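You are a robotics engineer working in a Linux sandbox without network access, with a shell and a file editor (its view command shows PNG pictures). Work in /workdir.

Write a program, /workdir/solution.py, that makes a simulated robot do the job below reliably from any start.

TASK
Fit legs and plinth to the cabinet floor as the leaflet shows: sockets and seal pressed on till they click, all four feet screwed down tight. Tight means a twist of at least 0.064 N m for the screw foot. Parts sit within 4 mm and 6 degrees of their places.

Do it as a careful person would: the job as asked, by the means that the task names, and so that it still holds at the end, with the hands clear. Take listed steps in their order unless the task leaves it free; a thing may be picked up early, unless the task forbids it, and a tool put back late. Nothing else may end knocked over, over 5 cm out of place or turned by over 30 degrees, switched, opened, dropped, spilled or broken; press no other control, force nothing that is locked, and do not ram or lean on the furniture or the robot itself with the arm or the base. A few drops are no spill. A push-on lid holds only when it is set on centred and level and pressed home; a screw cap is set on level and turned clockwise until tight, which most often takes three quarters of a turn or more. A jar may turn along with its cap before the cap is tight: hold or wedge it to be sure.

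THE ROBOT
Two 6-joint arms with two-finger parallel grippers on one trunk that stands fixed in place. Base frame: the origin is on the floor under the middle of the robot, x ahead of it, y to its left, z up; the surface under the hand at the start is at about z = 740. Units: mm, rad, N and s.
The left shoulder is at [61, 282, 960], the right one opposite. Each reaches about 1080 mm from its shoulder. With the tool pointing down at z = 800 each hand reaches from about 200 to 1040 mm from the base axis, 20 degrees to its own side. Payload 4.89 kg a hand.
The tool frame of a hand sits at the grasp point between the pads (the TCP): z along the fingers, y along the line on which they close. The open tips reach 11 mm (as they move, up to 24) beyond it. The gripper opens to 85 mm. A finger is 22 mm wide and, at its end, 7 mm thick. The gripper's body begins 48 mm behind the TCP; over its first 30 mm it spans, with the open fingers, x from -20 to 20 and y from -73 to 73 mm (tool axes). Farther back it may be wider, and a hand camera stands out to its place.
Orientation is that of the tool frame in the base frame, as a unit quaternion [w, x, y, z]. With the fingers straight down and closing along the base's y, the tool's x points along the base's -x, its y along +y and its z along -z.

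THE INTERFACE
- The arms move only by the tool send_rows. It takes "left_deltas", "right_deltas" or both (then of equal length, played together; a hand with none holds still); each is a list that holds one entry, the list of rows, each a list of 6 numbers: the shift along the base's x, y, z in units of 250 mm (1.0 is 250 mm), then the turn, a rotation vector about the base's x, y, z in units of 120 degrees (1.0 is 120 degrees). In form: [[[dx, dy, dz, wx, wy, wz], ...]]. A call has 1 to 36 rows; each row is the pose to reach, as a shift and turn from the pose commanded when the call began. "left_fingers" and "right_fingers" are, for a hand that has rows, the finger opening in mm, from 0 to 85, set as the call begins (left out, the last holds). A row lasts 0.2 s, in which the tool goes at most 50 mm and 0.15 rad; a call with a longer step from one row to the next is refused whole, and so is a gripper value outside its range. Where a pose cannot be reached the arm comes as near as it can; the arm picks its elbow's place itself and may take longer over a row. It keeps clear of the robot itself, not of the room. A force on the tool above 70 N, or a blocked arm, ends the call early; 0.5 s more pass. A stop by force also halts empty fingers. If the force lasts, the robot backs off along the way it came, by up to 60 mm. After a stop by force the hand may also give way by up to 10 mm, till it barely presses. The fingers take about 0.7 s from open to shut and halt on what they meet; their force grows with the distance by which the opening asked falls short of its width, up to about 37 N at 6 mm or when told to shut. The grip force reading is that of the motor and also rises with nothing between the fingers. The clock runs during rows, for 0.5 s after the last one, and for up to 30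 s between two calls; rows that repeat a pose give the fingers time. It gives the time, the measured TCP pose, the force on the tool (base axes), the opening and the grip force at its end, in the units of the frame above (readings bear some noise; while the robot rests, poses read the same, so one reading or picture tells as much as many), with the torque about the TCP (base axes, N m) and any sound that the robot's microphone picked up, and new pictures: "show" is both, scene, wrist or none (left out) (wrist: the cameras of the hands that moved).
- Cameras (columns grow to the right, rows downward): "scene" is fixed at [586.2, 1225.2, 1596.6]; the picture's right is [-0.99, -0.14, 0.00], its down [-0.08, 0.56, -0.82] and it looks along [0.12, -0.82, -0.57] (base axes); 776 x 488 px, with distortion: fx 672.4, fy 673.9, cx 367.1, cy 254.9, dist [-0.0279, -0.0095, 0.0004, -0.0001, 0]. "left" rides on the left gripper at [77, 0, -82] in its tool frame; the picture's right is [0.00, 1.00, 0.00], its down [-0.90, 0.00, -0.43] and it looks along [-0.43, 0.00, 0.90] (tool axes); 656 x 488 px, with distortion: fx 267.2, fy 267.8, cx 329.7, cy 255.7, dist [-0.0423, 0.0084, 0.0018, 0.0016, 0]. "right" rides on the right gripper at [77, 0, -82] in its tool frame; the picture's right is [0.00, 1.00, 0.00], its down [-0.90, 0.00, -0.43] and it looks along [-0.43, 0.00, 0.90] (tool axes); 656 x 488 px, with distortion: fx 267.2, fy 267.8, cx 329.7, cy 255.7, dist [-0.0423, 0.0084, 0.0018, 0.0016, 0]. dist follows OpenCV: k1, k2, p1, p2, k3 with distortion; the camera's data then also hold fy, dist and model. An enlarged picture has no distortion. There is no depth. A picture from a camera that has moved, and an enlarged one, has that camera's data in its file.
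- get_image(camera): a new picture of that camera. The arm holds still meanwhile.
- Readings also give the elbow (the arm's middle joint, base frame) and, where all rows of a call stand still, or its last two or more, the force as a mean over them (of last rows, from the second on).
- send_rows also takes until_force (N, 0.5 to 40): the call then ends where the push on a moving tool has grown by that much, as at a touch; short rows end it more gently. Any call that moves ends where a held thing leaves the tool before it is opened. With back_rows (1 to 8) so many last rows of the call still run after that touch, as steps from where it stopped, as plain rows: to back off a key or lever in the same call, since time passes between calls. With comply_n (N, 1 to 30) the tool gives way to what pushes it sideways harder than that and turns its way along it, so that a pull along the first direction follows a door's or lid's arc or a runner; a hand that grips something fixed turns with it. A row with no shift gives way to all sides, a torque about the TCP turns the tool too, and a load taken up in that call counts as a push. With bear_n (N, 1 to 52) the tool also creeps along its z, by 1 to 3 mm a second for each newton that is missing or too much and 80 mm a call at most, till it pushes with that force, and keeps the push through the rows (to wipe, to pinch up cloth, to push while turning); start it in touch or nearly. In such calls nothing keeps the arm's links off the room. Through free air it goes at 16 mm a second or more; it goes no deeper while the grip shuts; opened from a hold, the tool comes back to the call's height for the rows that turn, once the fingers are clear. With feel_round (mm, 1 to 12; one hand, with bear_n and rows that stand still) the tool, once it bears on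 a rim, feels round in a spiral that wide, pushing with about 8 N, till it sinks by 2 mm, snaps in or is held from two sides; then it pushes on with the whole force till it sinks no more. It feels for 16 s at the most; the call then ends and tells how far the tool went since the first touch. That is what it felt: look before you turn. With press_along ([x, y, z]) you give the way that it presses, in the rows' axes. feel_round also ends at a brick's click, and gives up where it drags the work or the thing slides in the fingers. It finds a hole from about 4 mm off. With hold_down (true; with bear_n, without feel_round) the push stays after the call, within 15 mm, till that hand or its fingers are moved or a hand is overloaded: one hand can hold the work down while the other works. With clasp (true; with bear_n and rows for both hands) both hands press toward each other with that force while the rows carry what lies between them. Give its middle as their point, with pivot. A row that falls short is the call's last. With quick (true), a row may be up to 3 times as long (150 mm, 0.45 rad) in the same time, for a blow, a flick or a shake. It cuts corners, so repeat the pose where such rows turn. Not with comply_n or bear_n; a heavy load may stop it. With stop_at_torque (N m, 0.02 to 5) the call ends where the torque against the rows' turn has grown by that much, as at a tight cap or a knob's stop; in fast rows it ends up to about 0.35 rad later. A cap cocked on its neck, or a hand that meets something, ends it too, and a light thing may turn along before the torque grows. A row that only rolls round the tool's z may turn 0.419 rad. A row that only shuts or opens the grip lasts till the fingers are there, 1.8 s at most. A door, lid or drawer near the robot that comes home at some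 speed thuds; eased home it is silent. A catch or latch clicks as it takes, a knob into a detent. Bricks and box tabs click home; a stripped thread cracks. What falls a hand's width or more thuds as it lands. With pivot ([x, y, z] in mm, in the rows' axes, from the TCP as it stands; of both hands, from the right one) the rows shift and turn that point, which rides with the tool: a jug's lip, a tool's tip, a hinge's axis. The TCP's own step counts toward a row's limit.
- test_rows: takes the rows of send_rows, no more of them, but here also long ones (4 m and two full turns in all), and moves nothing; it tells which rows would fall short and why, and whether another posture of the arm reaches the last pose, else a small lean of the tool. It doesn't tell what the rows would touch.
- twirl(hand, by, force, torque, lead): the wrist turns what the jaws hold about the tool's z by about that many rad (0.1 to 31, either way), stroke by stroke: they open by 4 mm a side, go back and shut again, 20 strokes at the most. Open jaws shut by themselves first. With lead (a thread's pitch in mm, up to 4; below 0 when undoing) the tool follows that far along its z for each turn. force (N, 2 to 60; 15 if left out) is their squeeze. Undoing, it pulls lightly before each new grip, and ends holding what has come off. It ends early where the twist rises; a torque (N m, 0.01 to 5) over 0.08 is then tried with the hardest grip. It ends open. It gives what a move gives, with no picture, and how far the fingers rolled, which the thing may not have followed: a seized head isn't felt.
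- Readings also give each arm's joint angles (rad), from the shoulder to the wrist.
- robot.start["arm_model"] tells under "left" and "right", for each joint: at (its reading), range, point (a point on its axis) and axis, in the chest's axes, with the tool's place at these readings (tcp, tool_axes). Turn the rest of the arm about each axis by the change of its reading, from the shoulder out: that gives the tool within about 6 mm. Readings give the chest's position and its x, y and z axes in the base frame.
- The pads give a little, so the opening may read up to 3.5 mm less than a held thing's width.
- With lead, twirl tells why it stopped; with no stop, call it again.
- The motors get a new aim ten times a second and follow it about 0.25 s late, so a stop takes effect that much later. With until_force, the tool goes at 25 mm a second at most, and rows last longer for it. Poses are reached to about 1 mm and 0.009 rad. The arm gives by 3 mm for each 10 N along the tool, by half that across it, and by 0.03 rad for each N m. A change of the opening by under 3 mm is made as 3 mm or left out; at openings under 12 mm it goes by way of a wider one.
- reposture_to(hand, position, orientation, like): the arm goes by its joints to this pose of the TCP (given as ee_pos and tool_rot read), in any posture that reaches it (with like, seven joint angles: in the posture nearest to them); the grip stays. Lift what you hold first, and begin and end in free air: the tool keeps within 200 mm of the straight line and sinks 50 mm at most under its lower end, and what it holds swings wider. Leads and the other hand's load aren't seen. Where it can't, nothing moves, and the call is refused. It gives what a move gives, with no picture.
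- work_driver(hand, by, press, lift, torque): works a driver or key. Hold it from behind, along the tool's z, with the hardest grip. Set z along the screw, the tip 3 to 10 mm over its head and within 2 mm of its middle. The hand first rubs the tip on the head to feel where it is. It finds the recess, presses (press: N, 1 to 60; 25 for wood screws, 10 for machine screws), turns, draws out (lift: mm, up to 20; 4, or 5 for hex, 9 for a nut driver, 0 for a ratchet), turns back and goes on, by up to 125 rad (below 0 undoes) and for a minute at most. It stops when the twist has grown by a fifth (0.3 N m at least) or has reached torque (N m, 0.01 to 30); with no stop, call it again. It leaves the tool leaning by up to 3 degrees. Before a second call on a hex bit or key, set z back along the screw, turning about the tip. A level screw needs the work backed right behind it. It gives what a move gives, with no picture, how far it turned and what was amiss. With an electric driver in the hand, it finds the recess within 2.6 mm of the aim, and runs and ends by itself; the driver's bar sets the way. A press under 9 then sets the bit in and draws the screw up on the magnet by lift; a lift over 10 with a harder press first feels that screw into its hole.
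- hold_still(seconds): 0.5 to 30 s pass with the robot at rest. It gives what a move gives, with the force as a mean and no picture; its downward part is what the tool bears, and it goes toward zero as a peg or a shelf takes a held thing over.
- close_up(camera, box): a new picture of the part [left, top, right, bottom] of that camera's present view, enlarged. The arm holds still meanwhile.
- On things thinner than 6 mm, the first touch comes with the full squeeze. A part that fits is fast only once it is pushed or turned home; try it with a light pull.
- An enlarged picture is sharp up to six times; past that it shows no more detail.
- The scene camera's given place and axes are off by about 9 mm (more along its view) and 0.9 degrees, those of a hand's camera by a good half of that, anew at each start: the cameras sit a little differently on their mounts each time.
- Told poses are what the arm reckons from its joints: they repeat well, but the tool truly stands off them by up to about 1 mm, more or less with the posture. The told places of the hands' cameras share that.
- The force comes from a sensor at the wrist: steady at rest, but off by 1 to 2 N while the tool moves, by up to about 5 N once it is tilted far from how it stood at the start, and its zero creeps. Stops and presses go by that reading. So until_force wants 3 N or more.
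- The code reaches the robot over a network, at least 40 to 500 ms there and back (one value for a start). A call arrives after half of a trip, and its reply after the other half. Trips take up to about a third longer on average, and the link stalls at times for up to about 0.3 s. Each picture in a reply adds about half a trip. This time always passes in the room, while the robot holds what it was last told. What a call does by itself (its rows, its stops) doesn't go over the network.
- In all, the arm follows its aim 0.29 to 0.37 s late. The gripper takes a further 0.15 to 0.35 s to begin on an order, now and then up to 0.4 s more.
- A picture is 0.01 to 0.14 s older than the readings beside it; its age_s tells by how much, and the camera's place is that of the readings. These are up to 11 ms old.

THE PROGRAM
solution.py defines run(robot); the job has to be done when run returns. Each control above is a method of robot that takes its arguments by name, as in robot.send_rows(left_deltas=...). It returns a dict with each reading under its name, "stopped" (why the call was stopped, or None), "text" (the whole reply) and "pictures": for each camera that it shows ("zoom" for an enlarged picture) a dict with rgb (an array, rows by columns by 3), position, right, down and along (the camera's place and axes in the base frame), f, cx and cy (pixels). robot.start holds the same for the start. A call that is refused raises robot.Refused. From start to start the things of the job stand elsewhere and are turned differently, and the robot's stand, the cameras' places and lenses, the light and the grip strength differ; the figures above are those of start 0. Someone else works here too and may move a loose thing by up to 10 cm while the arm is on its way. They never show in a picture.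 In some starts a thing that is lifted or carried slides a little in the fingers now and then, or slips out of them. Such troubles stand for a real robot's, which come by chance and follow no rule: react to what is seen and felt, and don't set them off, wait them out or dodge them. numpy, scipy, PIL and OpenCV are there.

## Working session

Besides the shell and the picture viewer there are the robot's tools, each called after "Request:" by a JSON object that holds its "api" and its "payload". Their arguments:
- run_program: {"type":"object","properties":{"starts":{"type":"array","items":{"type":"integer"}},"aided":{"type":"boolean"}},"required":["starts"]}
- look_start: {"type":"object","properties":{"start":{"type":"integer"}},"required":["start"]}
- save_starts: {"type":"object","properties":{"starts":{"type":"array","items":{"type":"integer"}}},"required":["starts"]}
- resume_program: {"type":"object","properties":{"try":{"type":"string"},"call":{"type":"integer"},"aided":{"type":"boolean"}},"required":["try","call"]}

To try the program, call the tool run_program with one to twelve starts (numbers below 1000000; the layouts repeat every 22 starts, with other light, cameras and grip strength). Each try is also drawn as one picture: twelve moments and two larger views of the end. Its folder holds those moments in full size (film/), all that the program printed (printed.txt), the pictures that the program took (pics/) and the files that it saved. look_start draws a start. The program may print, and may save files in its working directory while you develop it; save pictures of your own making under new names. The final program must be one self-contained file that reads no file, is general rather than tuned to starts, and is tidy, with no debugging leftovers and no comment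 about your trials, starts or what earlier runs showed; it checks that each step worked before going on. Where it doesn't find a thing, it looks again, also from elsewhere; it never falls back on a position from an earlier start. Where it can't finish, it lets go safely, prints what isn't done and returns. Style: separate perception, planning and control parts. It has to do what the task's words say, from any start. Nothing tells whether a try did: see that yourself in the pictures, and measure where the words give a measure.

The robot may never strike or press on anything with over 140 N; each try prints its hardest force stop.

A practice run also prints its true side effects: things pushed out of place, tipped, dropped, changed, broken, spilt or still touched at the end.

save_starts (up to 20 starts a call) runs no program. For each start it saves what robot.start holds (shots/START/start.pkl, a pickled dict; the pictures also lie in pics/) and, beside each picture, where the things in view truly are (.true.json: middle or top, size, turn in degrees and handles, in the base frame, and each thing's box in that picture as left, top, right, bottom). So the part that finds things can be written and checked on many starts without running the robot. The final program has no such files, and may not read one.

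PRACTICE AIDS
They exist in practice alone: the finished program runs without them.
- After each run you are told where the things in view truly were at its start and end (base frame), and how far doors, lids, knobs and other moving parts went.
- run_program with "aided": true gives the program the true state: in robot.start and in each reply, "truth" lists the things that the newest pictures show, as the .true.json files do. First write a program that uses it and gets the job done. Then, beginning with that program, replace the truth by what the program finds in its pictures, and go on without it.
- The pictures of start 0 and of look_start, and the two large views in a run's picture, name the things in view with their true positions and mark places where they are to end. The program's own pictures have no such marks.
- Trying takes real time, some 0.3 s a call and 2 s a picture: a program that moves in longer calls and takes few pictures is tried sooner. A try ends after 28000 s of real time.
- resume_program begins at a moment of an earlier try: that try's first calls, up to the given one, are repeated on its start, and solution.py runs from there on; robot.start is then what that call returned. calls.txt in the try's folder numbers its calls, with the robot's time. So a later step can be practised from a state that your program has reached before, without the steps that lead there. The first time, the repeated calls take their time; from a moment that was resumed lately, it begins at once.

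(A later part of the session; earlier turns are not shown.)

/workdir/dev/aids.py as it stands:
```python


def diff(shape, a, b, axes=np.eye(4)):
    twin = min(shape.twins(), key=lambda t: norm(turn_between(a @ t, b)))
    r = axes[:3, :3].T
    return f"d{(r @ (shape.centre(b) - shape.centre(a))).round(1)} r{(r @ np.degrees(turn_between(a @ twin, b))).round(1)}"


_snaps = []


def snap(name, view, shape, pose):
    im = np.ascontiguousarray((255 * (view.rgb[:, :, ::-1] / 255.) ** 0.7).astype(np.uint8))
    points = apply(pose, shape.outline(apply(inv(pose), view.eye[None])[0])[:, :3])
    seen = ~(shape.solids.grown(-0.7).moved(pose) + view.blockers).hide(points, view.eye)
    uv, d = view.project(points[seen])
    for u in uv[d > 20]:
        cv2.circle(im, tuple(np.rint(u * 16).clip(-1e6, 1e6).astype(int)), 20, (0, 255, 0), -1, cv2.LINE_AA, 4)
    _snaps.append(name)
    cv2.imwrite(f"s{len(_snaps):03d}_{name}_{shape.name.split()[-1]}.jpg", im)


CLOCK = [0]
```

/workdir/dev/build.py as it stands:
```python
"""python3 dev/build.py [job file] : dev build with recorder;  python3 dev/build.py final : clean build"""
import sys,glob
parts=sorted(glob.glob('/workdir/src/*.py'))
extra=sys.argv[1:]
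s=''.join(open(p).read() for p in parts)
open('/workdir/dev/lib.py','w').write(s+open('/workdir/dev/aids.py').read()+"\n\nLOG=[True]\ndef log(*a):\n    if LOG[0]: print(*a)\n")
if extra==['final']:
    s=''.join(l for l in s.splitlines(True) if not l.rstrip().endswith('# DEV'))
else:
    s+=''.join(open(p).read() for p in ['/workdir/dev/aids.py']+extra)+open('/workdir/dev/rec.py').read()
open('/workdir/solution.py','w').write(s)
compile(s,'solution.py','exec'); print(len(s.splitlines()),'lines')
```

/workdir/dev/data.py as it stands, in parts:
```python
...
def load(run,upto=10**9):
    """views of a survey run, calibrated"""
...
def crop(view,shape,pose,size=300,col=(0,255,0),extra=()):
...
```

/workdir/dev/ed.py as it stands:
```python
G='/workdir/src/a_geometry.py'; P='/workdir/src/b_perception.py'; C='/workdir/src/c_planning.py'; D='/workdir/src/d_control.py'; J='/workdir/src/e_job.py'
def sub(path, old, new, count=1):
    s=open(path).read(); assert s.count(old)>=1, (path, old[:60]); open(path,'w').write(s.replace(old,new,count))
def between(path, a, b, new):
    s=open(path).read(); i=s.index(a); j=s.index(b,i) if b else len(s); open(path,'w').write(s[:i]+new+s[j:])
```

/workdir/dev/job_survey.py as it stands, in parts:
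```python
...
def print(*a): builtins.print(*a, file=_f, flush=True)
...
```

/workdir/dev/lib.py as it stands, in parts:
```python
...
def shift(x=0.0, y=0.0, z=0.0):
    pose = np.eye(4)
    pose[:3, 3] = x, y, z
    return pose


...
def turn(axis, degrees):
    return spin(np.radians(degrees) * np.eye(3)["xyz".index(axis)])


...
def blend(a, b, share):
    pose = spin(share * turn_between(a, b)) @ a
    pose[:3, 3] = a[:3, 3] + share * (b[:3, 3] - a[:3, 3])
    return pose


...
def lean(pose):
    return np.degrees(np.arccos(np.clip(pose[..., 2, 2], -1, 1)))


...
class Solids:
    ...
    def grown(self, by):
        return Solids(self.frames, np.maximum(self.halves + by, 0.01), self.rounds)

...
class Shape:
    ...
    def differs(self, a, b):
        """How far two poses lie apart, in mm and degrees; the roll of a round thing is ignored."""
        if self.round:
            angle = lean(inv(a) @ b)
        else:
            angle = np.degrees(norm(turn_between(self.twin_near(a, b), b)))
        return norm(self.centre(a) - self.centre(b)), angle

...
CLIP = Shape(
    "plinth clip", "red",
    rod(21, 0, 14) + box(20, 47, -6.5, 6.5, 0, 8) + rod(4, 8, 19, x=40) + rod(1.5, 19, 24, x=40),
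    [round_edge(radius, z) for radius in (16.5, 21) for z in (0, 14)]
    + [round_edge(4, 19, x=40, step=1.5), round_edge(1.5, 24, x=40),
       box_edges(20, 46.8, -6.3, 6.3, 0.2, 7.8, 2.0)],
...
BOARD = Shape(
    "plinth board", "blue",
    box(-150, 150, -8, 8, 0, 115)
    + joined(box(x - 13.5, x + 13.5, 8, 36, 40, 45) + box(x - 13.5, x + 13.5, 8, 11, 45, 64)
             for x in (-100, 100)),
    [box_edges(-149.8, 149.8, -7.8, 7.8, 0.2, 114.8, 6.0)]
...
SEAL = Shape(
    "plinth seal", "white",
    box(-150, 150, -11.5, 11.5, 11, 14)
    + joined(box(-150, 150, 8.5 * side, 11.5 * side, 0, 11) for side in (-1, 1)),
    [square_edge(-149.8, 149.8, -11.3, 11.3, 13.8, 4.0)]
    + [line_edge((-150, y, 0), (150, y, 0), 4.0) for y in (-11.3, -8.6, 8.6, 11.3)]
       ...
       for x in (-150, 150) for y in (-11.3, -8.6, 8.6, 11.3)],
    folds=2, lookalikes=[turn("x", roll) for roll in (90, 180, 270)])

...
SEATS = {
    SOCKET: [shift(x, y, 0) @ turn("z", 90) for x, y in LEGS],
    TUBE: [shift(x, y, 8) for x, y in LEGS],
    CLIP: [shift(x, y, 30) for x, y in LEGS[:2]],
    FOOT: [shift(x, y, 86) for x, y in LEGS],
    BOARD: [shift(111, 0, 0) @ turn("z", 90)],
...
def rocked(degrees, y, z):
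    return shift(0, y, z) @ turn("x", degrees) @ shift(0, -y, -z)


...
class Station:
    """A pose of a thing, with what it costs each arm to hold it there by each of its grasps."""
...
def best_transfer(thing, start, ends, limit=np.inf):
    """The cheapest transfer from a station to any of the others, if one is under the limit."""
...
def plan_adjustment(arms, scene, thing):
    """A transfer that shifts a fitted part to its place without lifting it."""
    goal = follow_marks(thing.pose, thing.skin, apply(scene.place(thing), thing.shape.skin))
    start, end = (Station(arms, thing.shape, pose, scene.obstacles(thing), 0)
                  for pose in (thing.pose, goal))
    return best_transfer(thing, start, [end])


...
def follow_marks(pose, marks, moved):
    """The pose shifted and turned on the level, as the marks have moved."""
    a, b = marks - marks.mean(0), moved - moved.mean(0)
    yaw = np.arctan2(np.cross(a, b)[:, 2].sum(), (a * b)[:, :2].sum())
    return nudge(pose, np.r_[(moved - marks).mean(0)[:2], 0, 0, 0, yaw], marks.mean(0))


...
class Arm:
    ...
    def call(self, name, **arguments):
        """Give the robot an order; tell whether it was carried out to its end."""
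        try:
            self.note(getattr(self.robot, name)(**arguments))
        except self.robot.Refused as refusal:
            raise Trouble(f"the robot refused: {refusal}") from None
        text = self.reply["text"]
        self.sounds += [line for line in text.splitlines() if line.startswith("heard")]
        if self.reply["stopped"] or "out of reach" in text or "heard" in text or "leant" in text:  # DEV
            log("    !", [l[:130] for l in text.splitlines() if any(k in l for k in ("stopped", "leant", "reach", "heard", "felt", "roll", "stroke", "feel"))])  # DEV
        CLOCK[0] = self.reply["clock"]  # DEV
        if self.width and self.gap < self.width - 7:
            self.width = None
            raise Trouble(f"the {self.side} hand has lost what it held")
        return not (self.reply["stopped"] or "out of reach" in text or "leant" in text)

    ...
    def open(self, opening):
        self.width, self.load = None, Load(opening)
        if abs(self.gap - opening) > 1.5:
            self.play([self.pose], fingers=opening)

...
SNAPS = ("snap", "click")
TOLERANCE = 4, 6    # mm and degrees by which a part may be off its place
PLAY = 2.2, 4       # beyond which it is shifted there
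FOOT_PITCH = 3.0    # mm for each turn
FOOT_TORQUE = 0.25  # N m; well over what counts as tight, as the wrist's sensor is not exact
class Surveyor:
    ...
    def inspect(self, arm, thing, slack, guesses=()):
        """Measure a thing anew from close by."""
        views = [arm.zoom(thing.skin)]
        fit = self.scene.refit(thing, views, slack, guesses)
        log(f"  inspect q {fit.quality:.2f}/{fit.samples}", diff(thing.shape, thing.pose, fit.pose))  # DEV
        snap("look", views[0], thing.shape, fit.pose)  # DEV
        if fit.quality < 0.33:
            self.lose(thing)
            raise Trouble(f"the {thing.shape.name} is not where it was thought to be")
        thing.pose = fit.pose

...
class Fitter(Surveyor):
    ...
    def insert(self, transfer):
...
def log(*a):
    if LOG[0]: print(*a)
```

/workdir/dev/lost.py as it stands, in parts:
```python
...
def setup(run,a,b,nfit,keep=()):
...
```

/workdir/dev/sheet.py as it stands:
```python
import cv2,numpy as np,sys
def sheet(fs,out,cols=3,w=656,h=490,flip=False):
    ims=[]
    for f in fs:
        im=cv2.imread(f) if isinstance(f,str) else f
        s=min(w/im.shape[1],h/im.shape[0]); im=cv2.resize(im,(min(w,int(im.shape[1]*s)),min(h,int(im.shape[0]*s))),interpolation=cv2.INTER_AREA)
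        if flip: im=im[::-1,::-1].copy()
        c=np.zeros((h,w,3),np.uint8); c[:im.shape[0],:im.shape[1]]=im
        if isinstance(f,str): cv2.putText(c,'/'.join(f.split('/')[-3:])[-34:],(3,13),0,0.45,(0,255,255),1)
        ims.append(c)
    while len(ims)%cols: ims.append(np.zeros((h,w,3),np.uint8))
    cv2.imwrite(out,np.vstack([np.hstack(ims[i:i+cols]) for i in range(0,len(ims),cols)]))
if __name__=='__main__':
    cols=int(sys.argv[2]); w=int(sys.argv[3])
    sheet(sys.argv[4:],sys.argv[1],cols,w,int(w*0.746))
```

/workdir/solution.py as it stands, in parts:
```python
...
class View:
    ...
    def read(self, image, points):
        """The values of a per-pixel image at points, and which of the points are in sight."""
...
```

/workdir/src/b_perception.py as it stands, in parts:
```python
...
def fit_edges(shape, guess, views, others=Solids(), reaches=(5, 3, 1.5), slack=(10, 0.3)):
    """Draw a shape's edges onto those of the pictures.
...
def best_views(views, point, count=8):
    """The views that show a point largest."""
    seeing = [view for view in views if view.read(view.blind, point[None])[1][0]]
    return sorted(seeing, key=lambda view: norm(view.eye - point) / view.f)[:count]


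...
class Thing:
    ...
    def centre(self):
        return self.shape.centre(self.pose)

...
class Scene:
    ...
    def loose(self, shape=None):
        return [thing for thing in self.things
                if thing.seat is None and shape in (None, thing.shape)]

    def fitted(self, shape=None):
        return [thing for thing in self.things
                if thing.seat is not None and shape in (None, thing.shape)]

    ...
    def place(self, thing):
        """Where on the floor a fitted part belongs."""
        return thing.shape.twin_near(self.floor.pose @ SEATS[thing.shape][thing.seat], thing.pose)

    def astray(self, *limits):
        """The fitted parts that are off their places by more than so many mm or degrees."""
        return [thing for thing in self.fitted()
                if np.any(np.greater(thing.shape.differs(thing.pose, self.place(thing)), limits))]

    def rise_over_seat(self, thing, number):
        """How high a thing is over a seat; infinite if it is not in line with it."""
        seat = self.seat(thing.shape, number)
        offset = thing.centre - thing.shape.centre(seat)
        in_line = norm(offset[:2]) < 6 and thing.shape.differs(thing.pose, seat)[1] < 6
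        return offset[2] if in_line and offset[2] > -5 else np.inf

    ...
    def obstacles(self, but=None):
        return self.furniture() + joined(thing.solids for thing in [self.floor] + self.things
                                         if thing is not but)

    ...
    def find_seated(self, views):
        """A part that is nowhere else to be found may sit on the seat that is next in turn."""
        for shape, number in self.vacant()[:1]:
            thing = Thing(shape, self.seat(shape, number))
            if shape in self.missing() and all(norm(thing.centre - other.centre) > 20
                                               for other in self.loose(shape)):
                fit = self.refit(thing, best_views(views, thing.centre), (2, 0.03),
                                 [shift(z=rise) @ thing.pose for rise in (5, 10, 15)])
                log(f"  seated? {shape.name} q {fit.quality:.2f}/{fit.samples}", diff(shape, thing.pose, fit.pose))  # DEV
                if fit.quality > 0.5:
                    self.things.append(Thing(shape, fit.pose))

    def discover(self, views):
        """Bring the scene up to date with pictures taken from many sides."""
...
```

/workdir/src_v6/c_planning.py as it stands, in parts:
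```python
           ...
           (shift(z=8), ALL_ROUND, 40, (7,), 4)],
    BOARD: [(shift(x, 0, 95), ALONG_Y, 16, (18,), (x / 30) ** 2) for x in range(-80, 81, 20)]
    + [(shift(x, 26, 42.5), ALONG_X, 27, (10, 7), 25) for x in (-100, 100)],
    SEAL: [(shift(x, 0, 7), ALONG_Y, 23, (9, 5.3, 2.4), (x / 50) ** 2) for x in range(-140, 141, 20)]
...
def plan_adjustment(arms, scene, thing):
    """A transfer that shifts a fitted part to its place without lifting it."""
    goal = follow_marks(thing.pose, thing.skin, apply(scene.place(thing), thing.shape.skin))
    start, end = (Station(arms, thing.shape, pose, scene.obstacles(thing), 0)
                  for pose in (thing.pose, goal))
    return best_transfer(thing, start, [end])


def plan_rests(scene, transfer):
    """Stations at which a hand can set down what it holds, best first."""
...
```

```bash
cd /workdir; cat > /tmp/v5.py <<'E'
import sys; sys.path.insert(0,'/workdir/dev')
from lost import *
run='020_start77'
L=pickle.load(open(f'runs/{run}/log.pkl','rb')); clock=0; out=[]
for n,(name,kw,r) in enumerate(L):
    clock=r.get('clock',clock)
    if name=='get_image' and 1796<clock<1817.5: out.append(n)
sc,views,truth=setup(run,out[0],out[-1],14)
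sc.discover(views)
t=sc.loose(BOARD)[0]; print(t.pose.round(2))
cv2.imwrite('/tmp/o.png',np.hstack([crop(v,BOARD,t.pose,450,None) for v in views[::2]]))
pickle.dump((sc.floor.pose,sc.leaflet.pose,[(x.shape.name,x.pose,x.seat) for x in sc.things]),open('/tmp/sc77.pkl','wb'))
E
OMP_NUM_THREADS=1 python3 /tmp/v5.py; cat dev/mock.py
```

```text
  found plinth board [ 860.6 -233.2  771. ] lean 82 q 0.78
  found plinth seal [ 793.6 -383.6  765.3] lean 1 q 0.87
[[  -0.99    0.02    0.16  851.39]
 [  -0.16   -0.13   -0.98 -175.04]
 [   0.     -0.99    0.14  777.13]
 [   0.      0.      0.      1.  ]]
"""kinematic dry run of the job on cached scenes: no pictures, no physics"""
from test_plan import *
import traceback
class Mock:
    Refused=Refused
    def __init__(s,run):
        s.start=Replay(run).start; s.r={k:v for k,v in s.start.items() if k!='pictures'}; s.r['clock']=0.; s.kin={k:Kinematics(s.start,k) for k in('left','right')}; s.turned=0; s.F=None
        s.pose={k:Arm(s,k).pose for k in s.kin}
    def reply(s,text='',stopped=None,**k): return dict(s.r,text=text,stopped=stopped,**k)
    def send_rows(s,**kw):
        side='left' if 'left_deltas' in kw else 'right'; rows=np.array(kw[side+'_deltas'][0]); p0=s.pose[side]; last=p0; text=''
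        assert len(rows)<=36
        for r in rows:
            p=spin(r[3:]*np.radians(120))@p0; p[:3,3]=p0[:3,3]+r[:3]*250
            if norm(p[:3,3]-last[:3,3])>50 or norm(turn_between(last,p))>0.15: raise Refused('step')
            j,room=s.kin[side].solve(p)
            if room<-1.5: text='out of reach %.0f'%room
            last=p
        s.pose[side]=p; s.r[side+'_ee_pos']=p[:3,3].tolist(); s.r[side+'_tool_rot']=np.roll(Rotation.from_matrix(p[:3,:3]).as_quat(),1).tolist()
        s.r[side+'_joint angles']=np.insert(j,2,0).tolist(); s.r['clock']+=0.2*len(rows)*(1+('until_force' in kw))+0.8
        f=kw.get(side+'_fingers')
        if f is not None: s.r[side+'_finger_gap']=max(f,s.width) if f==0 else f
        if kw.get('bear_n',0)>30: text+='heard: snap'
        return s.reply(text)
    def twirl(s,**kw):
        s.turned+=1; return s.reply(stopped='twist' if s.turned%4==0 else None,**{'fingers rolled':0.1 if s.turned%4==0 else 6.3})
Arm.look=lambda s:1
class Dry(Fitter):
    def survey(s): pass
    def search(s,p): pass
    def lose(s,t): pass
    def watch(s,arm): pass
    def inspect(s,*a): pass
    def check_grasp(s,tr): return 0
    def examine(s,arm,thing): s.out.append('x%d'%len(s.look_round(arm,thing.centre,LONG_VIEWS)))
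    def gauge(s,arm):
        s.out.append('g%d'%len(s.look_round(arm,apply(s.scene.floor.pose,np.array([[85,0,45]]))[0],LONG_VIEWS)))
        front=apply(s.scene.floor.pose,np.array([[85,0,45]]))[0]; a=s.nearest(front); s.look_round(a,front,[PIN_VIEW]); s.out.append('p%.0f'%norm((a.sight(a.pose).eye-front)[:2]))
        for t in s.scene.fitted():
            if not hasattr(t,'seen') and t.shape in(CLIP,BOARD,SEAL) and '-a' in sys.argv:
                t.seen=1; t.pose=t.pose@turn('z',5) if t.shape is CLIP else shift(2,2)@t.pose
    def adjust(s,tr):
        s.robot.width=tr.width; s.out.append(f"adj-{tr.thing.shape.name[-4:]}{tr.arm.side[0]}{180-lean(tr.grasp):.0f}:{tr.cost:.0f}"); super().adjust(tr)
    def measure_host(s,arm,host,marks):
        v=arm.sight(arm.pose); tr=s.carried
        hid=(finger_solids(round(arm.gap))+PALM).moved(arm.pose)+(tr.thing.shape.solids.moved(arm.pose@inv(tr.grasp)) if tr else Solids())+s.scene.obstacles(tr and tr.thing).grown(-1)
        seen=(v.frames(*v.project(marks),4)&~hid.hide(marks,v.eye)).mean(); s.out.append('v%.0f'%(seen*100)) if seen<0.95 else 0
        return marks
    def pick(s,tr):
        s.robot.width=tr.width; shape=tr.thing.shape
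        s.out.append(f"{shape.name[-4]}{tr.arm.side[0]}{180-lean(tr.grasp):.0f}"+(f"x{tr.grasp[0,3]:.0f}" if shape.radius>100 else '')+f":{tr.cost:.0f}"+('' if tr.end.seat is not None else f'>{lean(tr.end.pose):.0f}'))
        super().pick(tr)
    def let_go(s,tr,rests=()):
        super().let_go(tr,rests)
        if tr.end.seat is None:
            t=tr.thing; t.pose=tr.end.pose
            if 30<lean(t.pose)<70:
                low=t.skin[:,2].min()-10; t.pose=nudge(t.pose,np.r_[0,0,0,Rotation.align_vectors(UP,t.pose[:3,2])[0].as_rotvec()],t.centre); t.pose=shift(z=low-t.skin[:,2].min())@t.pose
    def come_from_above(s,*a):
        arm,tool=super().come_from_above(*a); s.out.append(f'^{arm.side[0]}{180-lean(tool):.0f}'); return arm,tool
    def work(s):
        for shape,seat in s.scene.vacant():
            if '-p' in sys.argv and not shape.long: t=s.scene.loose(shape)[0]; t.pose=s.scene.seat(shape,seat); t.seat=seat
            else: s.fill(shape,seat)
        s.true_up(s.nearest(s.scene.floor.centre)); s.out.append(str([t.shape.name for t in s.scene.astray(*PLAY)]))
    def fill(s,shape,seat):
        for _ in range(5):
            try:
                s.advance(shape,seat)
                if (shape,seat) not in s.scene.vacant(): return
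            except Trouble as e:
                s.out.append(f'<<{shape.name} {seat}: {e}>>'); 
                if VERB: traceback.print_exc()
                break
        s.carried=None
        for a in s.arms: a.open(85)
        if s.scene.loose(shape): t=s.scene.loose(shape)[0]; t.pose=s.scene.seat(shape,seat); t.seat=seat
VERB='-v' in sys.argv
if __name__=='__main__':
  for run in [a for a in sys.argv[1:] if a[0]!='-']:
    M=Mock(run); F=Dry(M); F.scene=scene_of(run); F.out=[]; t0=time.time(); lib.LOG[0]=VERB
    F.work()
    seal=F.scene.things[[t.shape for t in F.scene.things].index(SEAL)]; M.width=0
    try: F.press_home(seal,0)
    except Trouble as e: F.out.append(f'<<{e}>>')
    F.withdraw()
    print(run[-7:],F.scene.floor.pose[:2,3].round(),'cpu %.0fs sim %.0fs'%(time.time()-t0,M.r['clock']),F.scene.missing(),' '.join(F.out),flush=True)
```

View /tmp/o.png

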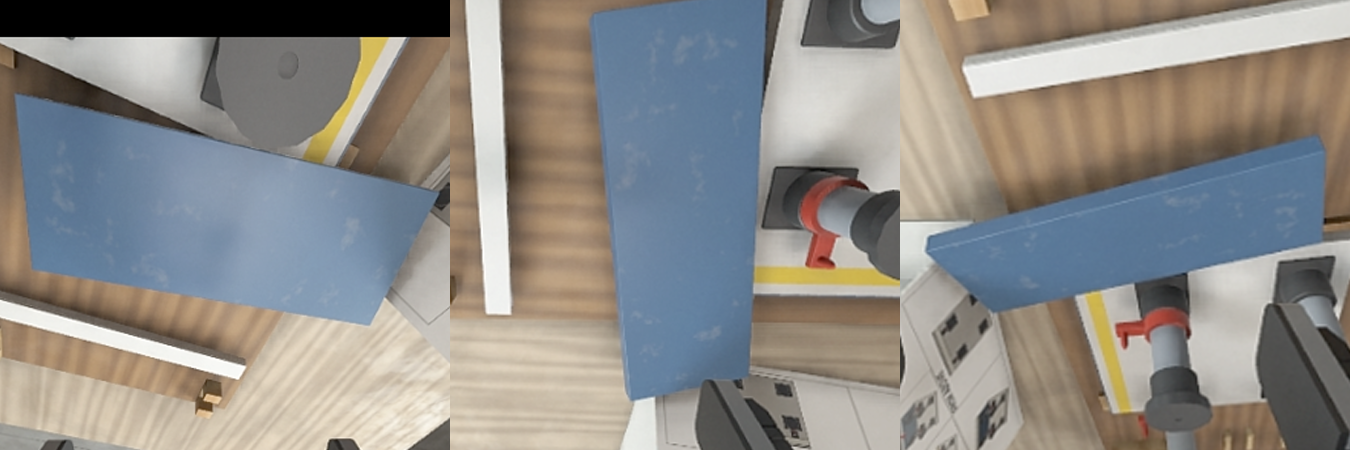

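```bash
cd /workdir; for d in runs/01[3-9]_* runs/020_*; do [ -f $d/dev.txt ] || continue; n=$(grep -c "left the tool" $d/dev.txt); k=$(grep -c "slid?" $d/dev.txt); p=$(grep -c "lifted" $d/dev.txt); if [ $n -gt 0 ]; then echo "$d out=$n slid=$k picks=$p $(grep -B14 'left the tool' $d/dev.txt | grep -E '^(leg|plinth|screw)' | cut -d' ' -f2 | tr '\n' ' ')"; fi; done; ls -d runs/01[3-9]_* runs/020_* | cut -d_ -f1 | sort | uniq -c; for d in runs/01[3-9]_* runs/020_*; do echo -n "$(grep -c lifted $d/dev.txt) "; done
```

```text
runs/016_start48 out=1 slid=1 picks=17 board 
runs/018_start56 out=2 slid=1 picks=21 tube tube seal 
runs/018_start61 out=1 slid=1 picks=8 tube 
runs/018_start68 out=1 slid=2 picks=21 tube 
runs/020_start75 out=1 slid=0 picks=20 socket 
runs/020_start78 out=2 slid=2 picks=19 tube clip 
runs/020_start84 out=4 slid=1 picks=24 clip clip clip clip seal 
     12 runs/013
      4 runs/014
      4 runs/015
     12 runs/016
     12 runs/018
     12 runs/019
     12 runs/020
0 0 0 0 0 0 0 0 0 0 0 0 1 5 12 3 10 11 11 11 17 17 0 19 17 18 0 18 0 17 2 0 21 16 18 17 17 8 18 16 18 17 16 21 17 20 16 17 16 18 17 17 17 19 17 18 20 23 20 18 17 19 17 4 19 18 20 24 
```

```bash
cd /workdir; cat > /tmp/v6.py <<'E'
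import sys; sys.path.insert(0,'/workdir/dev')
from lost import *
for run,a,b in (('020_start76',653,661),('020_start76',663,691)):
    sc,views,truth=setup(run,a,b,15)
    t=[t for t in truth if 'seal' in t['name']][0]
    pose=shift(*t['centre'])@turn('z',t['yaw'])@turn('x',180)@shift(*-SEAL.middle)
    others=sc.obstacles().grown(-1); vs=best_views(views,np.array(t['centre']))
    for roll in range(0,360,30):
        f=fit_edges(SEAL,pose@shift(*SEAL.middle)@turn('x',roll)@shift(*-SEAL.middle),vs,others,(6,3,1.5))
        print(roll,f'q {f.quality:.2f}/{f.samples} rank {f.rank:.2f} lean {lean(f.pose):.0f}',SEAL.centre(f.pose).round(),f.pose[2,:3])
    sc.discover(views); s=sc.loose(SEAL)[0]
cv2.imwrite('/tmp/o.png',np.hstack([crop(v,SEAL,s.pose,600,None) for v in vs[:3]]))
E
OMP_NUM_THREADS=1 python3 /tmp/v6.py
```

```text
0 q 0.66/2041 rank 4.42 lean 175 [ 840. -268.  773.] [ 0.09  0.01 -1.  ]
30 q 0.55/2036 rank 3.69 lean 134 [ 839. -269.  777.] [ 0.07 -0.72 -0.69]
60 q 0.45/1946 rank 3.02 lean 117 [ 839. -267.  774.] [ 0.02 -0.89 -0.46]
90 q 0.45/1690 rank 2.88 lean 90 [ 837. -269.  770.] [ 0.07 -1.   -0.  ]
120 q 0.46/1546 rank 2.87 lean 58 [ 837. -268.  773.] [ 0.08 -0.85  0.53]
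150 q 0.62/1390 rank 3.80 lean 12 [ 834. -268.  774.] [ 0.1  -0.18  0.98]
180 q 0.61/1384 rank 3.73 lean 6 [ 834. -268.  773.] [ 0.09 -0.02  1.  ]
210 q 0.41/1371 rank 2.52 lean 29 [ 837. -269.  774.] [0.05 0.48 0.88]
240 q 0.69/1582 rank 4.38 lean 53 [ 838. -268.  775.] [0.09 0.79 0.6 ]
270 q 0.43/1777 rank 2.78 lean 83 [ 836. -269.  770.] [0.05 0.99 0.12]
300 q 0.43/2069 rank 2.93 lean 122 [ 839. -268.  776.] [ 0.07  0.85 -0.53]
330 q 0.64/2049 rank 4.32 lean 174 [ 840. -268.  773.] [ 0.1   0.01 -1.  ]
  found plinth seal [ 838.2 -268.4  775.1] lean 53 q 0.69
0 q 0.67/2669 rank 4.85 lean 175 [ 840. -268.  772.] [ 0.09  0.02 -1.  ]
30 q 0.47/2721 rank 3.41 lean 169 [ 840. -268.  772.] [ 0.05 -0.18 -0.98]
60 q 0.38/2495 rank 2.71 lean 114 [ 838. -269.  775.] [ 0.   -0.92 -0.4 ]
90 q 0.41/2343 rank 2.82 lean 86 [ 839. -269.  772.] [ 0.   -1.    0.07]
120 q 0.48/2099 rank 3.24 lean 60 [ 839. -268.  773.] [ 0.08 -0.87  0.49]
150 q 0.57/1780 rank 3.71 lean 12 [ 839. -268.  773.] [ 0.08 -0.19  0.98]
180 q 0.66/1771 rank 4.28 lean 5 [ 839. -268.  772.] [ 0.09 -0.01  1.  ]
210 q 0.50/1893 rank 3.31 lean 20 [ 839. -268.  770.] [0.07 0.34 0.94]
240 q 0.60/1965 rank 3.98 lean 57 [ 833. -268.  773.] [0.09 0.84 0.54]
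270 q 0.37/2240 rank 2.57 lean 84 [ 839. -268.  774.] [-0.01  0.99  0.11]
300 q 0.43/2777 rank 3.14 lean 121 [ 839. -268.  773.] [ 0.07  0.86 -0.51]
330 q 0.68/2673 rank 4.85 lean 175 [ 840. -268.  772.] [ 0.09  0.02 -1.  ]
  found plinth seal [ 840.  -268.1  772.1] lean 175 q 0.66
```

```bash
cd /workdir; python3 - <<'E'
import sys; sys.path.insert(0,'dev')
from ed import *
sub(G,'lookalikes=[turn("x", roll) for roll in (90, 180, 270)])','lookalikes=[turn("x", roll) for roll in range(30, 360, 30)])')
sub(P,'''                if fit.quality > 0.5:
                    self.things.append''','''                if fit.quality > 0.5 + 0.08 * shape.long:
                    self.things.append''')
between(P,'    def astray(self','    def rise_over_seat','''    def astray(self, mm, degrees):
        """The fitted parts that are off their places by more than so much."""
        return [thing for thing in self.fitted() if np.any(np.greater(
            thing.shape.differs(thing.pose, self.place(thing)), (mm, degrees)))]

''')
between(C,'    goal = follow_marks(thing.pose, thing.skin','    return best_transfer(thing, start, [end])','''    start, end = (Station(arms, thing.shape, pose, scene.obstacles(thing), 0)
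                  for pose in (thing.pose, scene.place(thing)))
''')
E
grep -n "PLAY\|astray" src/*.py; grep -h "gauge clip" runs/020_start*/dev.txt | sed 's/.*r\[//; s/\]//' | awk '{print ($3<0?-$3:$3)}' | sort -n | awk '{a[NR]=$1} END{print NR, a[int(NR*.5)], a[int(NR*.75)], a[int(NR*.9)], a[NR]}'; grep -c adjust runs/020_start*/dev.txt | tr '\n' ' '
```

```text
src/b_perception.py:599:    def astray(self, mm, degrees):
src/e_job.py:22:PLAY = 2.2, 4       # beyond which it is shifted there
src/e_job.py:474:                         for thing in self.scene.astray(*PLAY))
src/e_job.py:575:               for thing in scene.astray(*TOLERANCE)])
74 1.5 2.1 3. 4.6
runs/020_start73/dev.txt:0 runs/020_start74/dev.txt:0 runs/020_start75/dev.txt:3 runs/020_start76/dev.txt:0 runs/020_start77/dev.txt:0 runs/020_start78/dev.txt:0 runs/020_start79/dev.txt:0 runs/020_start80/dev.txt:0 runs/020_start81/dev.txt:0 runs/020_start82/dev.txt:2 runs/020_start83/dev.txt:0 runs/020_start84/dev.txt:1 
```

```bash
cd /workdir; cat > /tmp/v7.py <<'E'
import sys; sys.path.insert(0,'/workdir/dev')
from data import *
import re
for run in sorted(glob.glob('runs/020_start*')):
    L=pickle.load(open(run+'/log.pkl','rb')); G=[l for l in open(run+'/dev.txt') if 'gauge clip' in l]
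    i0=[n for n,(nm,k,r) in enumerate(L) if nm=='twirl']
    if not G: continue
    # pairs of close_ups straight after a get_image
    ns=[n for n in range(i0[-1],len(L)-1) if L[n][0]=='close_up' and L[n+1][0]=='close_up' and L[n-1][0]=='get_image']
    out=[]
    for j,n in enumerate(ns):
        cl=sorted([t for t in L[n-1][2]['truth'] if 'clip' in t['name']],key=lambda t:t['centre'][1])
        g=sorted(G[2*j:2*j+2]); 
        if len(cl)==2 and len(g)==2: out.append(' '.join(f"{float(x.split('r[')[1].strip()[:-1].split()[2]):.1f}/{t['yaw']+90:.0f}" for x,t in zip(g,cl)))
    print(run[-2:],' | '.join(out))
E
OMP_NUM_THREADS=1 python3 /tmp/v7.py
```

```text
73 2.1/2 -0.9/0 | 2.7/2 -0.7/-1 | 2.6/2 -1.0/-1 | 2.8/2 -0.5/-1
74 -3.4/-4 -2.0/-2 | -3.3/-4 -1.5/-2 | -3.4/-4 -1.5/-2 | -3.3/-4 -1.6/-2
75 -0.9/-2 -2.9/-3 | 1.1/-1 -2.6/-2 | 0.9/0 -2.4/-1 | -0.0/-1 -1.7/-2 | -0.3/-1 -1.8/-2 | 1.5/1 -0.2/0
76 -0.7/-1 1.9/2 | -0.9/-1 3.1/3
77 0.2/0 -0.5/0
78 2.1/1 -0.1/0 | 1.0/1 0.7/1
79 -0.4/-1 -0.6/-1 | -0.4/-1 -0.1/-1
81 3.0/2 0.1/0 | 3.0/2 0.3/0 | 3.2/2 0.2/0
82 -1.9/-3 -1.3/-1 | -1.7/-2 -0.7/-1 | -1.5/-2 -1.0/-1 | -1.6/-2 -3.0/-3 | -1.4/-2 -3.0/-3
83 -2.3/-3 1.5/2 | -1.5/-2 2.0/2 | -1.4/-2 1.9/2
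84 0.1/-1 -4.6/-5 | 0.1/-1 0.1/0 | 1.5/0 -0.1/0 | 1.2/0 0.0/0 | 2.3/1 -0.2/0
```

```bash
cd /workdir; python3 - <<'E'
import sys; sys.path.insert(0,'dev')
from ed import *
between(P,'    def astray(self','    def rise_over_seat','''    def astray(self, limits):
        """The fitted parts that are off their places by more than their shapes' limits."""
        return [thing for shape, limit in limits.items() for thing in self.fitted(shape)
                if np.any(np.greater(shape.differs(thing.pose, self.place(thing)), limit))]

''')
between(J,'TOLERANCE = 4, 6','FOOT_PITCH','''# By how many mm and degrees a part may be off its place, and beyond what it is shifted there.
TOLERANCE = dict.fromkeys(SEATS, (4, 6))
PLAY = {CLIP: (2.2, 3.6), BOARD: (2.2, 2.4), SEAL: (2.6, 3.6)}
''')
sub(J,'astray(*PLAY)','astray(PLAY)'); sub(J,'astray(*TOLERANCE)','astray(TOLERANCE)')
sub('/workdir/dev/mock.py','astray(*PLAY)','astray(PLAY)')
sub('/workdir/dev/mock.py',"else shift(2,2)@t.pose","else t.pose@rocked(-4,26,42) if t.shape is BOARD else shift(2,2)@t.pose")
E
python3 dev/build.py; grep -h -A12 adjust runs/020_start75/dev.txt runs/020_start82/dev.txt | grep -E "adjust|moved|gauge board" | cut -c1-120; export OMP_NUM_THREADS=1; (python3 dev/mock.py -a -p runs/013_start{22,23,24,25,26,27} > /tmp/m1.txt 2>&1 &  python3 dev/mock.py -a -p runs/013_start{28,29,30,31,35,36} > /tmp/m2.txt 2>&1; wait); cat /tmp/m1.txt /tmp/m2.txt | cut -c1-330
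```

```text
2517 lines
  adjust plinth board right tilt 40 d[-0.4  0.3 -0. ] r[ 0.  -0.   0.2]
  moved [ 1.1 -0.2 -0.8]
  gauge board q 0.72/1240 d[ 0.5  0.5 -0. ] r[-0.2 -4.1  0. ]
  adjust plinth board right tilt 40 d[-0.6 -0.5  0. ] r[-0.  0. -0.]
  moved [ 1.2  1.8 -0.1]
  gauge board q 0.74/1241 d[ 0.8 -0.5  0.4] r[-0.2 -3.2 -0.1]
  adjust plinth seal right tilt 50 d[1.  1.8 0. ] r[-0.  -0.   0.1]
  moved [-0.6 -1.7  0.2]
  gauge board q 0.67/885 d[ 1.2 -0.2  0.9] r[-0.1 -1.9 -0. ]
  adjust plinth board left tilt 20 d[-1.9  0.4  0. ] r[ 0.  -0.  -0.1]
  moved [ 1.5  1.7 -1.3]
  gauge board q 0.66/1348 d[ 0.  -0.5  0.7] r[ 0.1 -0.4 -0. ]
  adjust plinth seal left tilt 20 d[0.3 2.6 0. ] r[ 0.   0.  -0.1]
  moved [-0.3 -0.7 -2.2]
  gauge board q 0.54/998 d[0.1 0.3 0.2] r[ 0.1 -0.4 -0.2]
start22 [795. -31.] cpu 10s sim 405s [] g3 p0 adj-clipr40:8 g3 p0 adj-clipl50:6 g3 p0 x3 or20x-22:2 g3 p0 adj-oardr30:1 g3 p0 x3 sr30x4:3 v79 g3 p0 adj-sealr30:3 g3 p0 [] ^r9
start23 [795.  69.] cpu 6s sim 424s [] g3 p0 adj-clipr40:8 g3 p0 adj-clipl50:6 g3 p0 x3 or20x-42:8 g3 p0 adj-oardl20:1 g3 p0 x3 sl30x44:5 v82 g3 p0 adj-seall20:2 g3 p0 [] ^l6
start24 [795. 169.] cpu 8s sim 466s [] x3 or0x-0:5>0 g3 p0 adj-clipl40:8 g3 p0 adj-clipl50:6 g3 p0 x3 ol0x-0:0 g3 p0 adj-oardl0:0 g3 p0 x3 sl10x17:2 v57 g3 p0 adj-seall10:2 g3 p0 [] ^l0
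start25 [795.  70.] cpu 6s sim 423s [] g3 p0 adj-clipr40:8 g3 p0 adj-clipl50:6 g3 p0 x3 or20x-42:8 g3 p0 adj-oardl20:1 g3 p0 x3 sl30x24:5 v79 g3 p0 adj-seall20:2 g3 p0 [] ^l6
start26 [795. -29.] cpu 6s sim 404s [] g3 p0 adj-clipr40:8 g3 p0 adj-clipl50:6 g3 p0 x3 or20x-22:2 g3 p0 adj-oardr30:1 g3 p0 x3 sr30x4:3 v79 g3 p0 adj-sealr30:3 g3 p0 [] ^r9
start27 [795. -29.] cpu 7s sim 402s [] g3 p0 adj-clipr40:8 g3 p0 adj-clipl50:6 g3 p0 x3 or20x-22:2 g3 p0 adj-oardr30:1 g3 p0 x3 sr30x4:3 v79 g3 p0 adj-sealr30:3 g3 p0 [] ^r9
start28 [845. 170.] cpu 13s sim 575s [] x3 or0x-0:9>0 g3 p0 adj-clipl40:8 g3 p0 adj-clipl50:6 g3 p0 x3 ol40x4:3 x3 sr0x0:14>0 g3 p0 adj-oardl40:1 g3 p0 x3 sl40x9:6 v70 g3 p0 adj-seall50:3 g3 p0 [] ^l9
start29 [795.  70.] cpu 6s sim 423s [] g3 p0 adj-clipr40:8 g3 p0 adj-clipl50:6 g3 p0 x3 or20x-42:8 g3 p0 adj-oardl20:1 g3 p0 x3 sl30x24:5 v79 g3 p0 adj-seall20:2 g3 p0 [] ^l6
start30 [794.  70.] cpu 6s sim 428s [] g3 p0 adj-clipr40:8 g3 p0 adj-clipl50:6 g3 p0 x3 or20x-22:7 g3 p0 adj-oardl20:1 g3 p0 x3 sl30x24:5 v79 g3 p0 adj-seall20:2 g3 p0 [] ^l6
start31 [846. -30.] cpu 12s sim 329s [] g3 p0 adj-clipr40:8 g3 p0 adj-clipl50:6 g3 p0 x3 or40x-24:7 g3 p0 x3 sr50x73:13 v84 g3 p0 ['plinth board', 'plinth seal'] ^r20
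start35 [795. -30.] cpu 7s sim 405s [] g3 p0 adj-clipr40:8 g3 p0 adj-clipl50:6 g3 p0 x3 or20x-22:2 g3 p0 adj-oardr30:1 g3 p0 x3 sr30x4:3 v79 g3 p0 adj-sealr30:3 g3 p0 [] ^r9
start36 [795.  69.] cpu 6s sim 427s [] g3 p0 adj-clipr40:8 g3 p0 adj-clipl50:6 g3 p0 x3 or20x-42:8 g3 p0 adj-oardl20:1 g3 p0 x3 sl30x44:5 v84 g3 p0 adj-seall20:2 g3 p0 [] ^l6
```

```bash
cd /workdir; python3 - <<'E'
import sys; sys.path.insert(0,'dev')
from ed import *
between(C,'def plan_adjustment(','def plan_rests(','''def plan_adjustment(arms, scene, thing):
    """A transfer that shifts a fitted part to its place, or most of the way, without lifting it."""
    start, *ends = (Station(arms, thing.shape, blend(thing.pose, scene.place(thing), share),
                            scene.obstacles(thing), 0, 20 * (1 - share))
                    for share in (0, 1, 0.8, 0.6))
    return best_transfer(thing, start, ends)


''')
E
python3 dev/build.py; export OMP_NUM_THREADS=1; python3 dev/mock.py -a -p runs/013_start31 runs/013_start28| cut -c1-330; cp src/c_planning.py /tmp/c_keep.py
python3 - <<'E'
import sys; sys.path.insert(0,'dev')
from ed import *
sub(C,'for x in range(-80, 81, 20)]\n    + [(shift(x, 26','for x in (-135,*range(-80, 81, 20),135)]\n    + [(shift(x, 26')
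E
python3 dev/build.py;python3 dev/mock.py -a -p runs/013_start31 runs/013_start28| cut -c1-330; cp /tmp/c_keep.py src/c_planning.py
```

```text
2518 lines
start31 [846. -30.] cpu 11s sim 372s [] g3 p0 adj-clipr40:28 g3 p0 adj-clipl50:26 g3 p0 x3 or40x-24:7 g3 p0 adj-oardr40:28 g3 p0 x3 sr50x73:13 v84 g3 p0 [] ^r20
start28 [845. 170.] cpu 10s sim 575s [] x3 or0x-0:9>0 g3 p0 adj-clipl40:28 g3 p0 adj-clipl50:26 g3 p0 x3 ol40x4:3 x3 sr0x0:14>0 g3 p0 adj-oardl40:21 g3 p0 x3 sl40x9:6 v70 g3 p0 adj-seall50:23 g3 p0 [] ^l9
2518 lines
start31 [846. -30.] cpu 10s sim 372s [] g3 p0 adj-clipr40:28 g3 p0 adj-clipl50:26 g3 p0 x3 or40x-24:7 g3 p0 adj-oardr40:28 g3 p0 x3 sr50x73:13 v84 g3 p0 [] ^r20
start28 [845. 170.] cpu 11s sim 575s [] x3 or0x-0:9>0 g3 p0 adj-clipl40:28 g3 p0 adj-clipl50:26 g3 p0 x3 ol40x4:3 x3 sr0x0:14>0 g3 p0 adj-oardl40:21 g3 p0 x3 sl40x9:6 v70 g3 p0 adj-seall50:23 g3 p0 [] ^l9
```

```bash
cd /workdir; python3 dev/build.py; for d in runs/019_* runs/020_*; do echo "${d#runs/}: $(grep -E 'TROUBLE|DROP ' $d/dev.txt | sed -E 's/TROUBLE (the )?//; s/ [0-9.]+$//; s/DROP ([a-z ]+) \[.*/DROP:\1/; s/is not where it was thought to be/!where/; s/hand has lost what it held/lost/' | uniq -c | awk '{n=$1; $1=""; printf "%s%s;", $0, (n>1?" x" n:"")}')"; done | cut -c1-420
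```

```text
2518 lines
019_start48: 
019_start52: 
019_start53: 
019_start54: 
019_start55:  leg tube !where;
019_start56: 
019_start59:  there is no free way for the left arm; hand did not get hold of the plinth clip;
019_start61: 
019_start65: 
019_start69:  hand did not get hold of the screw foot;
019_start70: 
019_start72: 
020_start73:  leg socket !where; DROP:screw foot; right lost; DROP:plinth seal; left lost;
020_start74:  DROP:leg socket; left lost; a plinth clip has moved; DROP:plinth seal; left lost;
020_start75:  left lost; DROP:plinth clip; left lost; DROP:screw foot; right lost;
020_start76:  DROP:screw foot; left lost; DROP:plinth seal; left lost; no plinth seal is to be found x7;
020_start77:  DROP:screw foot; right lost; DROP:plinth board; right lost; no way is found to bring a plinth board to its place x7;
020_start78:  DROP:leg tube; left lost x2; right lost; DROP:plinth seal; left lost; no plinth seal is to be found x7;
020_start79:  DROP:screw foot; right lost; DROP:plinth seal; right lost; no plinth seal is to be found x7;
020_start80:  DROP:leg socket; left lost; no leg socket is to be found x7;
020_start81:  there is no free way for the left arm; DROP:plinth clip; left lost; screw foot !where; DROP:screw foot; right lost;
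020_start82:  DROP:leg tube; leg tube did not come up with the hand; DROP:plinth clip; left lost;
020_start83:  DROP:leg socket; left lost; DROP:screw foot; left lost;
020_start84:  DROP:leg socket; left lost; leg socket !where; DROP:plinth clip; right lost x4; left lost; plinth seal !where;
```

```bash
cd /workdir; grep -B7 -A8 "no free way" runs/020_start81/dev.txt | cut -c1-130; echo; grep -B6 -A6 "did not get hold" runs/019_start69/dev.txt | cut -c1-130; echo;  grep -B5 -A6 "screw foot is not where" runs/020_start81/dev.txt | cut -c1-130; echo; grep -B6 -A4 "socket is not where" runs/020_start84/dev.txt | cut -c1-130
```

```text
  inspect q 0.87/127 d[-1.  -0.9 -0.2] r[ 0.7  1.  -0.2]
  off seat d[0.4 0.1 0.5] r[0.5 0.7 0.2]
leg tube 3 [589 s]: left from [974. 482. 755.] tilt 90 cost 10.0 rest
  inspect q 0.77/186 d[-0.6  1.4 -0.2] r[-1.   0.1 -0.2]
  at grasp [ 0.8  0.4 -0.1]
  lifted 31.6 [-1.1 -0.5 -0.6]
  in hand q 0.78/124 d[-0.2  0.2 -0.3] r[-0.2 -0.4  0.8]
TROUBLE there is no free way for the left arm 618.1
  in hand q 0.81/122 d[ 0.1  0.2 -0.2] r[-0.2 -0.1  0. ]
  in hand q 0.80/120 d[-0.2 -0.8 -0. ] r[-0.1  0.1 -0.1]
    ! ["stopped in row 7 (left hand): the force on the tool changed by as much as was asked; the commanded pose now lies on the ro
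  inspect q 0.79/186 d[ 0.2  0.1 -0.9] r[-0.   0.1 -0.1]
leg tube 3 [656 s]: right from [737. 189. 767.] tilt 60 cost 6.8 
  inspect q 0.73/181 d[-0.1  0.6  0.4] r[ 0.3 -0.2 -0.1]
  at grasp [-0.6  0.7  0.4]
  lifted 31.9 [ 1.4  0.1 -1.4]

  inspect q 0.91/88 d[-0.4  0.1  0. ] r[ 0.1  0.2 -0. ]
  off seat d[-2.   0.6  0. ] r[ 0.1  0.2 -0. ]
screw foot 0 [1042 s]: right from [ 785. -138.  768.] tilt 0 cost 0.0 
  inspect q 0.79/105 d[ 0.5  0.2 -0.1] r[-0.3 -0.3  0. ]
  at grasp [-0.4 -0.1 -0.2]
  gap 0.0
TROUBLE the hand did not get hold of the screw foot 1078.8
  search [ 786. -138.  768.] ['screw foot']
  found screw foot [ 702.6 -141.2  768.7] lean 1 q 0.73
screw foot 0 [1102 s]: right from [ 703. -141.  769.] tilt 0 cost 0.0 
  inspect q 0.79/106 d[ 0.4  0.1 -0.3] r[-0.2 -0.1  0. ]
  at grasp [ 0.7 -0.2 -0.4]
  lifted 53.2 [ 0.5  0.5 -0.2]

  touch h 0.7 [ 0.2 -0.3] [ 0.1 -0.3  0.2]
  inspect q 0.80/157 d[-0.2 -0.   0.2] r[ 0.4 -0.1  0.5]
  off seat d[-0.3  0.4  0.2] r[ 0.4 -0.1  0.5]
screw foot 0 [917 s]: right from [ 784. -238.  769.] tilt 0 cost 0.0 
  inspect q 0.06/104 d[0.1 0.1 0.1] r[-0.1  0.   0. ]
TROUBLE the screw foot is not where it was thought to be 940.2
  search [ 784. -238.  769.] ['screw foot']
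  found screw foot [ 863.2 -258.2  769. ] lean 1 q 0.76
screw foot 0 [961 s]: right from [ 689. -237.  769.] tilt 0 cost 0.0 
  inspect q 0.71/105 d[1.7 0.4 0.2] r[-0.2  0.2  0. ]
  at grasp [-0.4  0.5 -0.6]
  lifted 53.2 [ 0.7 -0.1 -0.7]

  in hand q 0.73/100 d[ 0.1  0.5 -0.3] r[ 0.2 -0.1 -0.2]
    ! ["stopped in row 6 (left hand): the force on the tool changed by as much as was asked; the commanded pose now lies on the ro
  inspect q 0.77/114 d[-1.5  2.1  0.1] r[2.7 0.2 3.8]
leg socket 3 [534 s]: left from [743. 573. 767.] tilt 20 cost 3.2 
   watch leg socket None [743. 573. 767.] 0.35/214
  inspect q 0.28/212 d[ 0.2 -0.   0.2] r[ 0.2  0.3 -0.1]
TROUBLE the leg socket is not where it was thought to be 572.0
  search [743. 573. 767.] ['leg socket']
  found leg socket [743.9 577.3 764. ] lean 95 q 0.53
leg socket 3 [602 s]: left from [744. 577. 764.] tilt 20 cost 3.5 
  inspect q 0.79/206 d[-0.5 -0.  -1.3] r[-1.4  0.5 -0.7]
```

```bash
cd /workdir; python3 dev/build.py final; awk 'length>100{print FILENAME":"FNR": "length": "$0}' solution.py; python3 -m pyflakes solution.py 2>&1 | head; python3 - <<'E'
import ast,re,collections
s=open('/workdir/solution.py').read(); t=ast.parse(s)
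words=collections.Counter(re.findall(r'[A-Za-z_]\w*',s))
defs=[n.name for n in ast.walk(t) if isinstance(n,(ast.FunctionDef,ast.ClassDef))]+[x.id for n in t.body if isinstance(n,ast.Assign) for tg in n.targets for x in ast.walk(tg) if isinstance(x,ast.Name)]
print('once:',[d for d in defs if words[d]<2])
for f in ast.walk(t):
    if isinstance(f,ast.FunctionDef):
        loads={n.id for n in ast.walk(f) if isinstance(n,ast.Name) and isinstance(n.ctx,ast.Load)}
        stores={n.id for n in ast.walk(f) if isinstance(n,ast.Name) and isinstance(n.ctx,ast.Store)}|{a.arg for a in f.args.args}
        un=stores-loads-{'_','self'}
        if un: print(f.name,un)
attrs=collections.Counter(n.attr for n in ast.walk(t) if isinstance(n,ast.Attribute) and isinstance(n.ctx,ast.Load))
print('attrs never read:',{n.attr for n in ast.walk(t) if isinstance(n,ast.Attribute) and isinstance(n.ctx,ast.Store) and not attrs[n.attr]})
E
grep -n "log(\|snap(\|CLOCK\|diff(" solution.py
```

```text
2395 lines
solution.py:859: 101:                 away = np.square(points[part] - view.eye.astype(np.float32)) @ np.ones(3, np.float32)
solution.py:1029: 108:                     for guesses in hull.proposals(shape, wanted.count(shape) + min(2 + each // 2, 8), each)]
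solution.py:1146: 101:         return max(fits, key=lambda fit: fit.quality * fit.samples ** 0.15 + 0.05 * (fit is fits[0]))
solution.py:1366: 101:     SEAL: [(shift(x, 0, 7), ALONG_Y, 23, (9, 5.3, 2.4), (x / 50) ** 2) for x in range(-140, 141, 20)]
solution.py:1492: 108:     free = (rise for rise in (LIFT, 70, 95) if obstacles.distance(thing.skin + (rise - 10) * UP).min() > -2)
python3.13: No module named pyflakes
once: ['run', '__add__', '__iter__']
long_proposals {'count'}
press_home {'seat'}
attrs never read: set()
446:        steps = np.diff(points, axis=0)
776:    colours = np.log(colours[sight] + 6.0)
788:    colour = np.log(cv2.GaussianBlur(view.rgb.astype(np.float32), (0, 0), 0.7) + 6)
```

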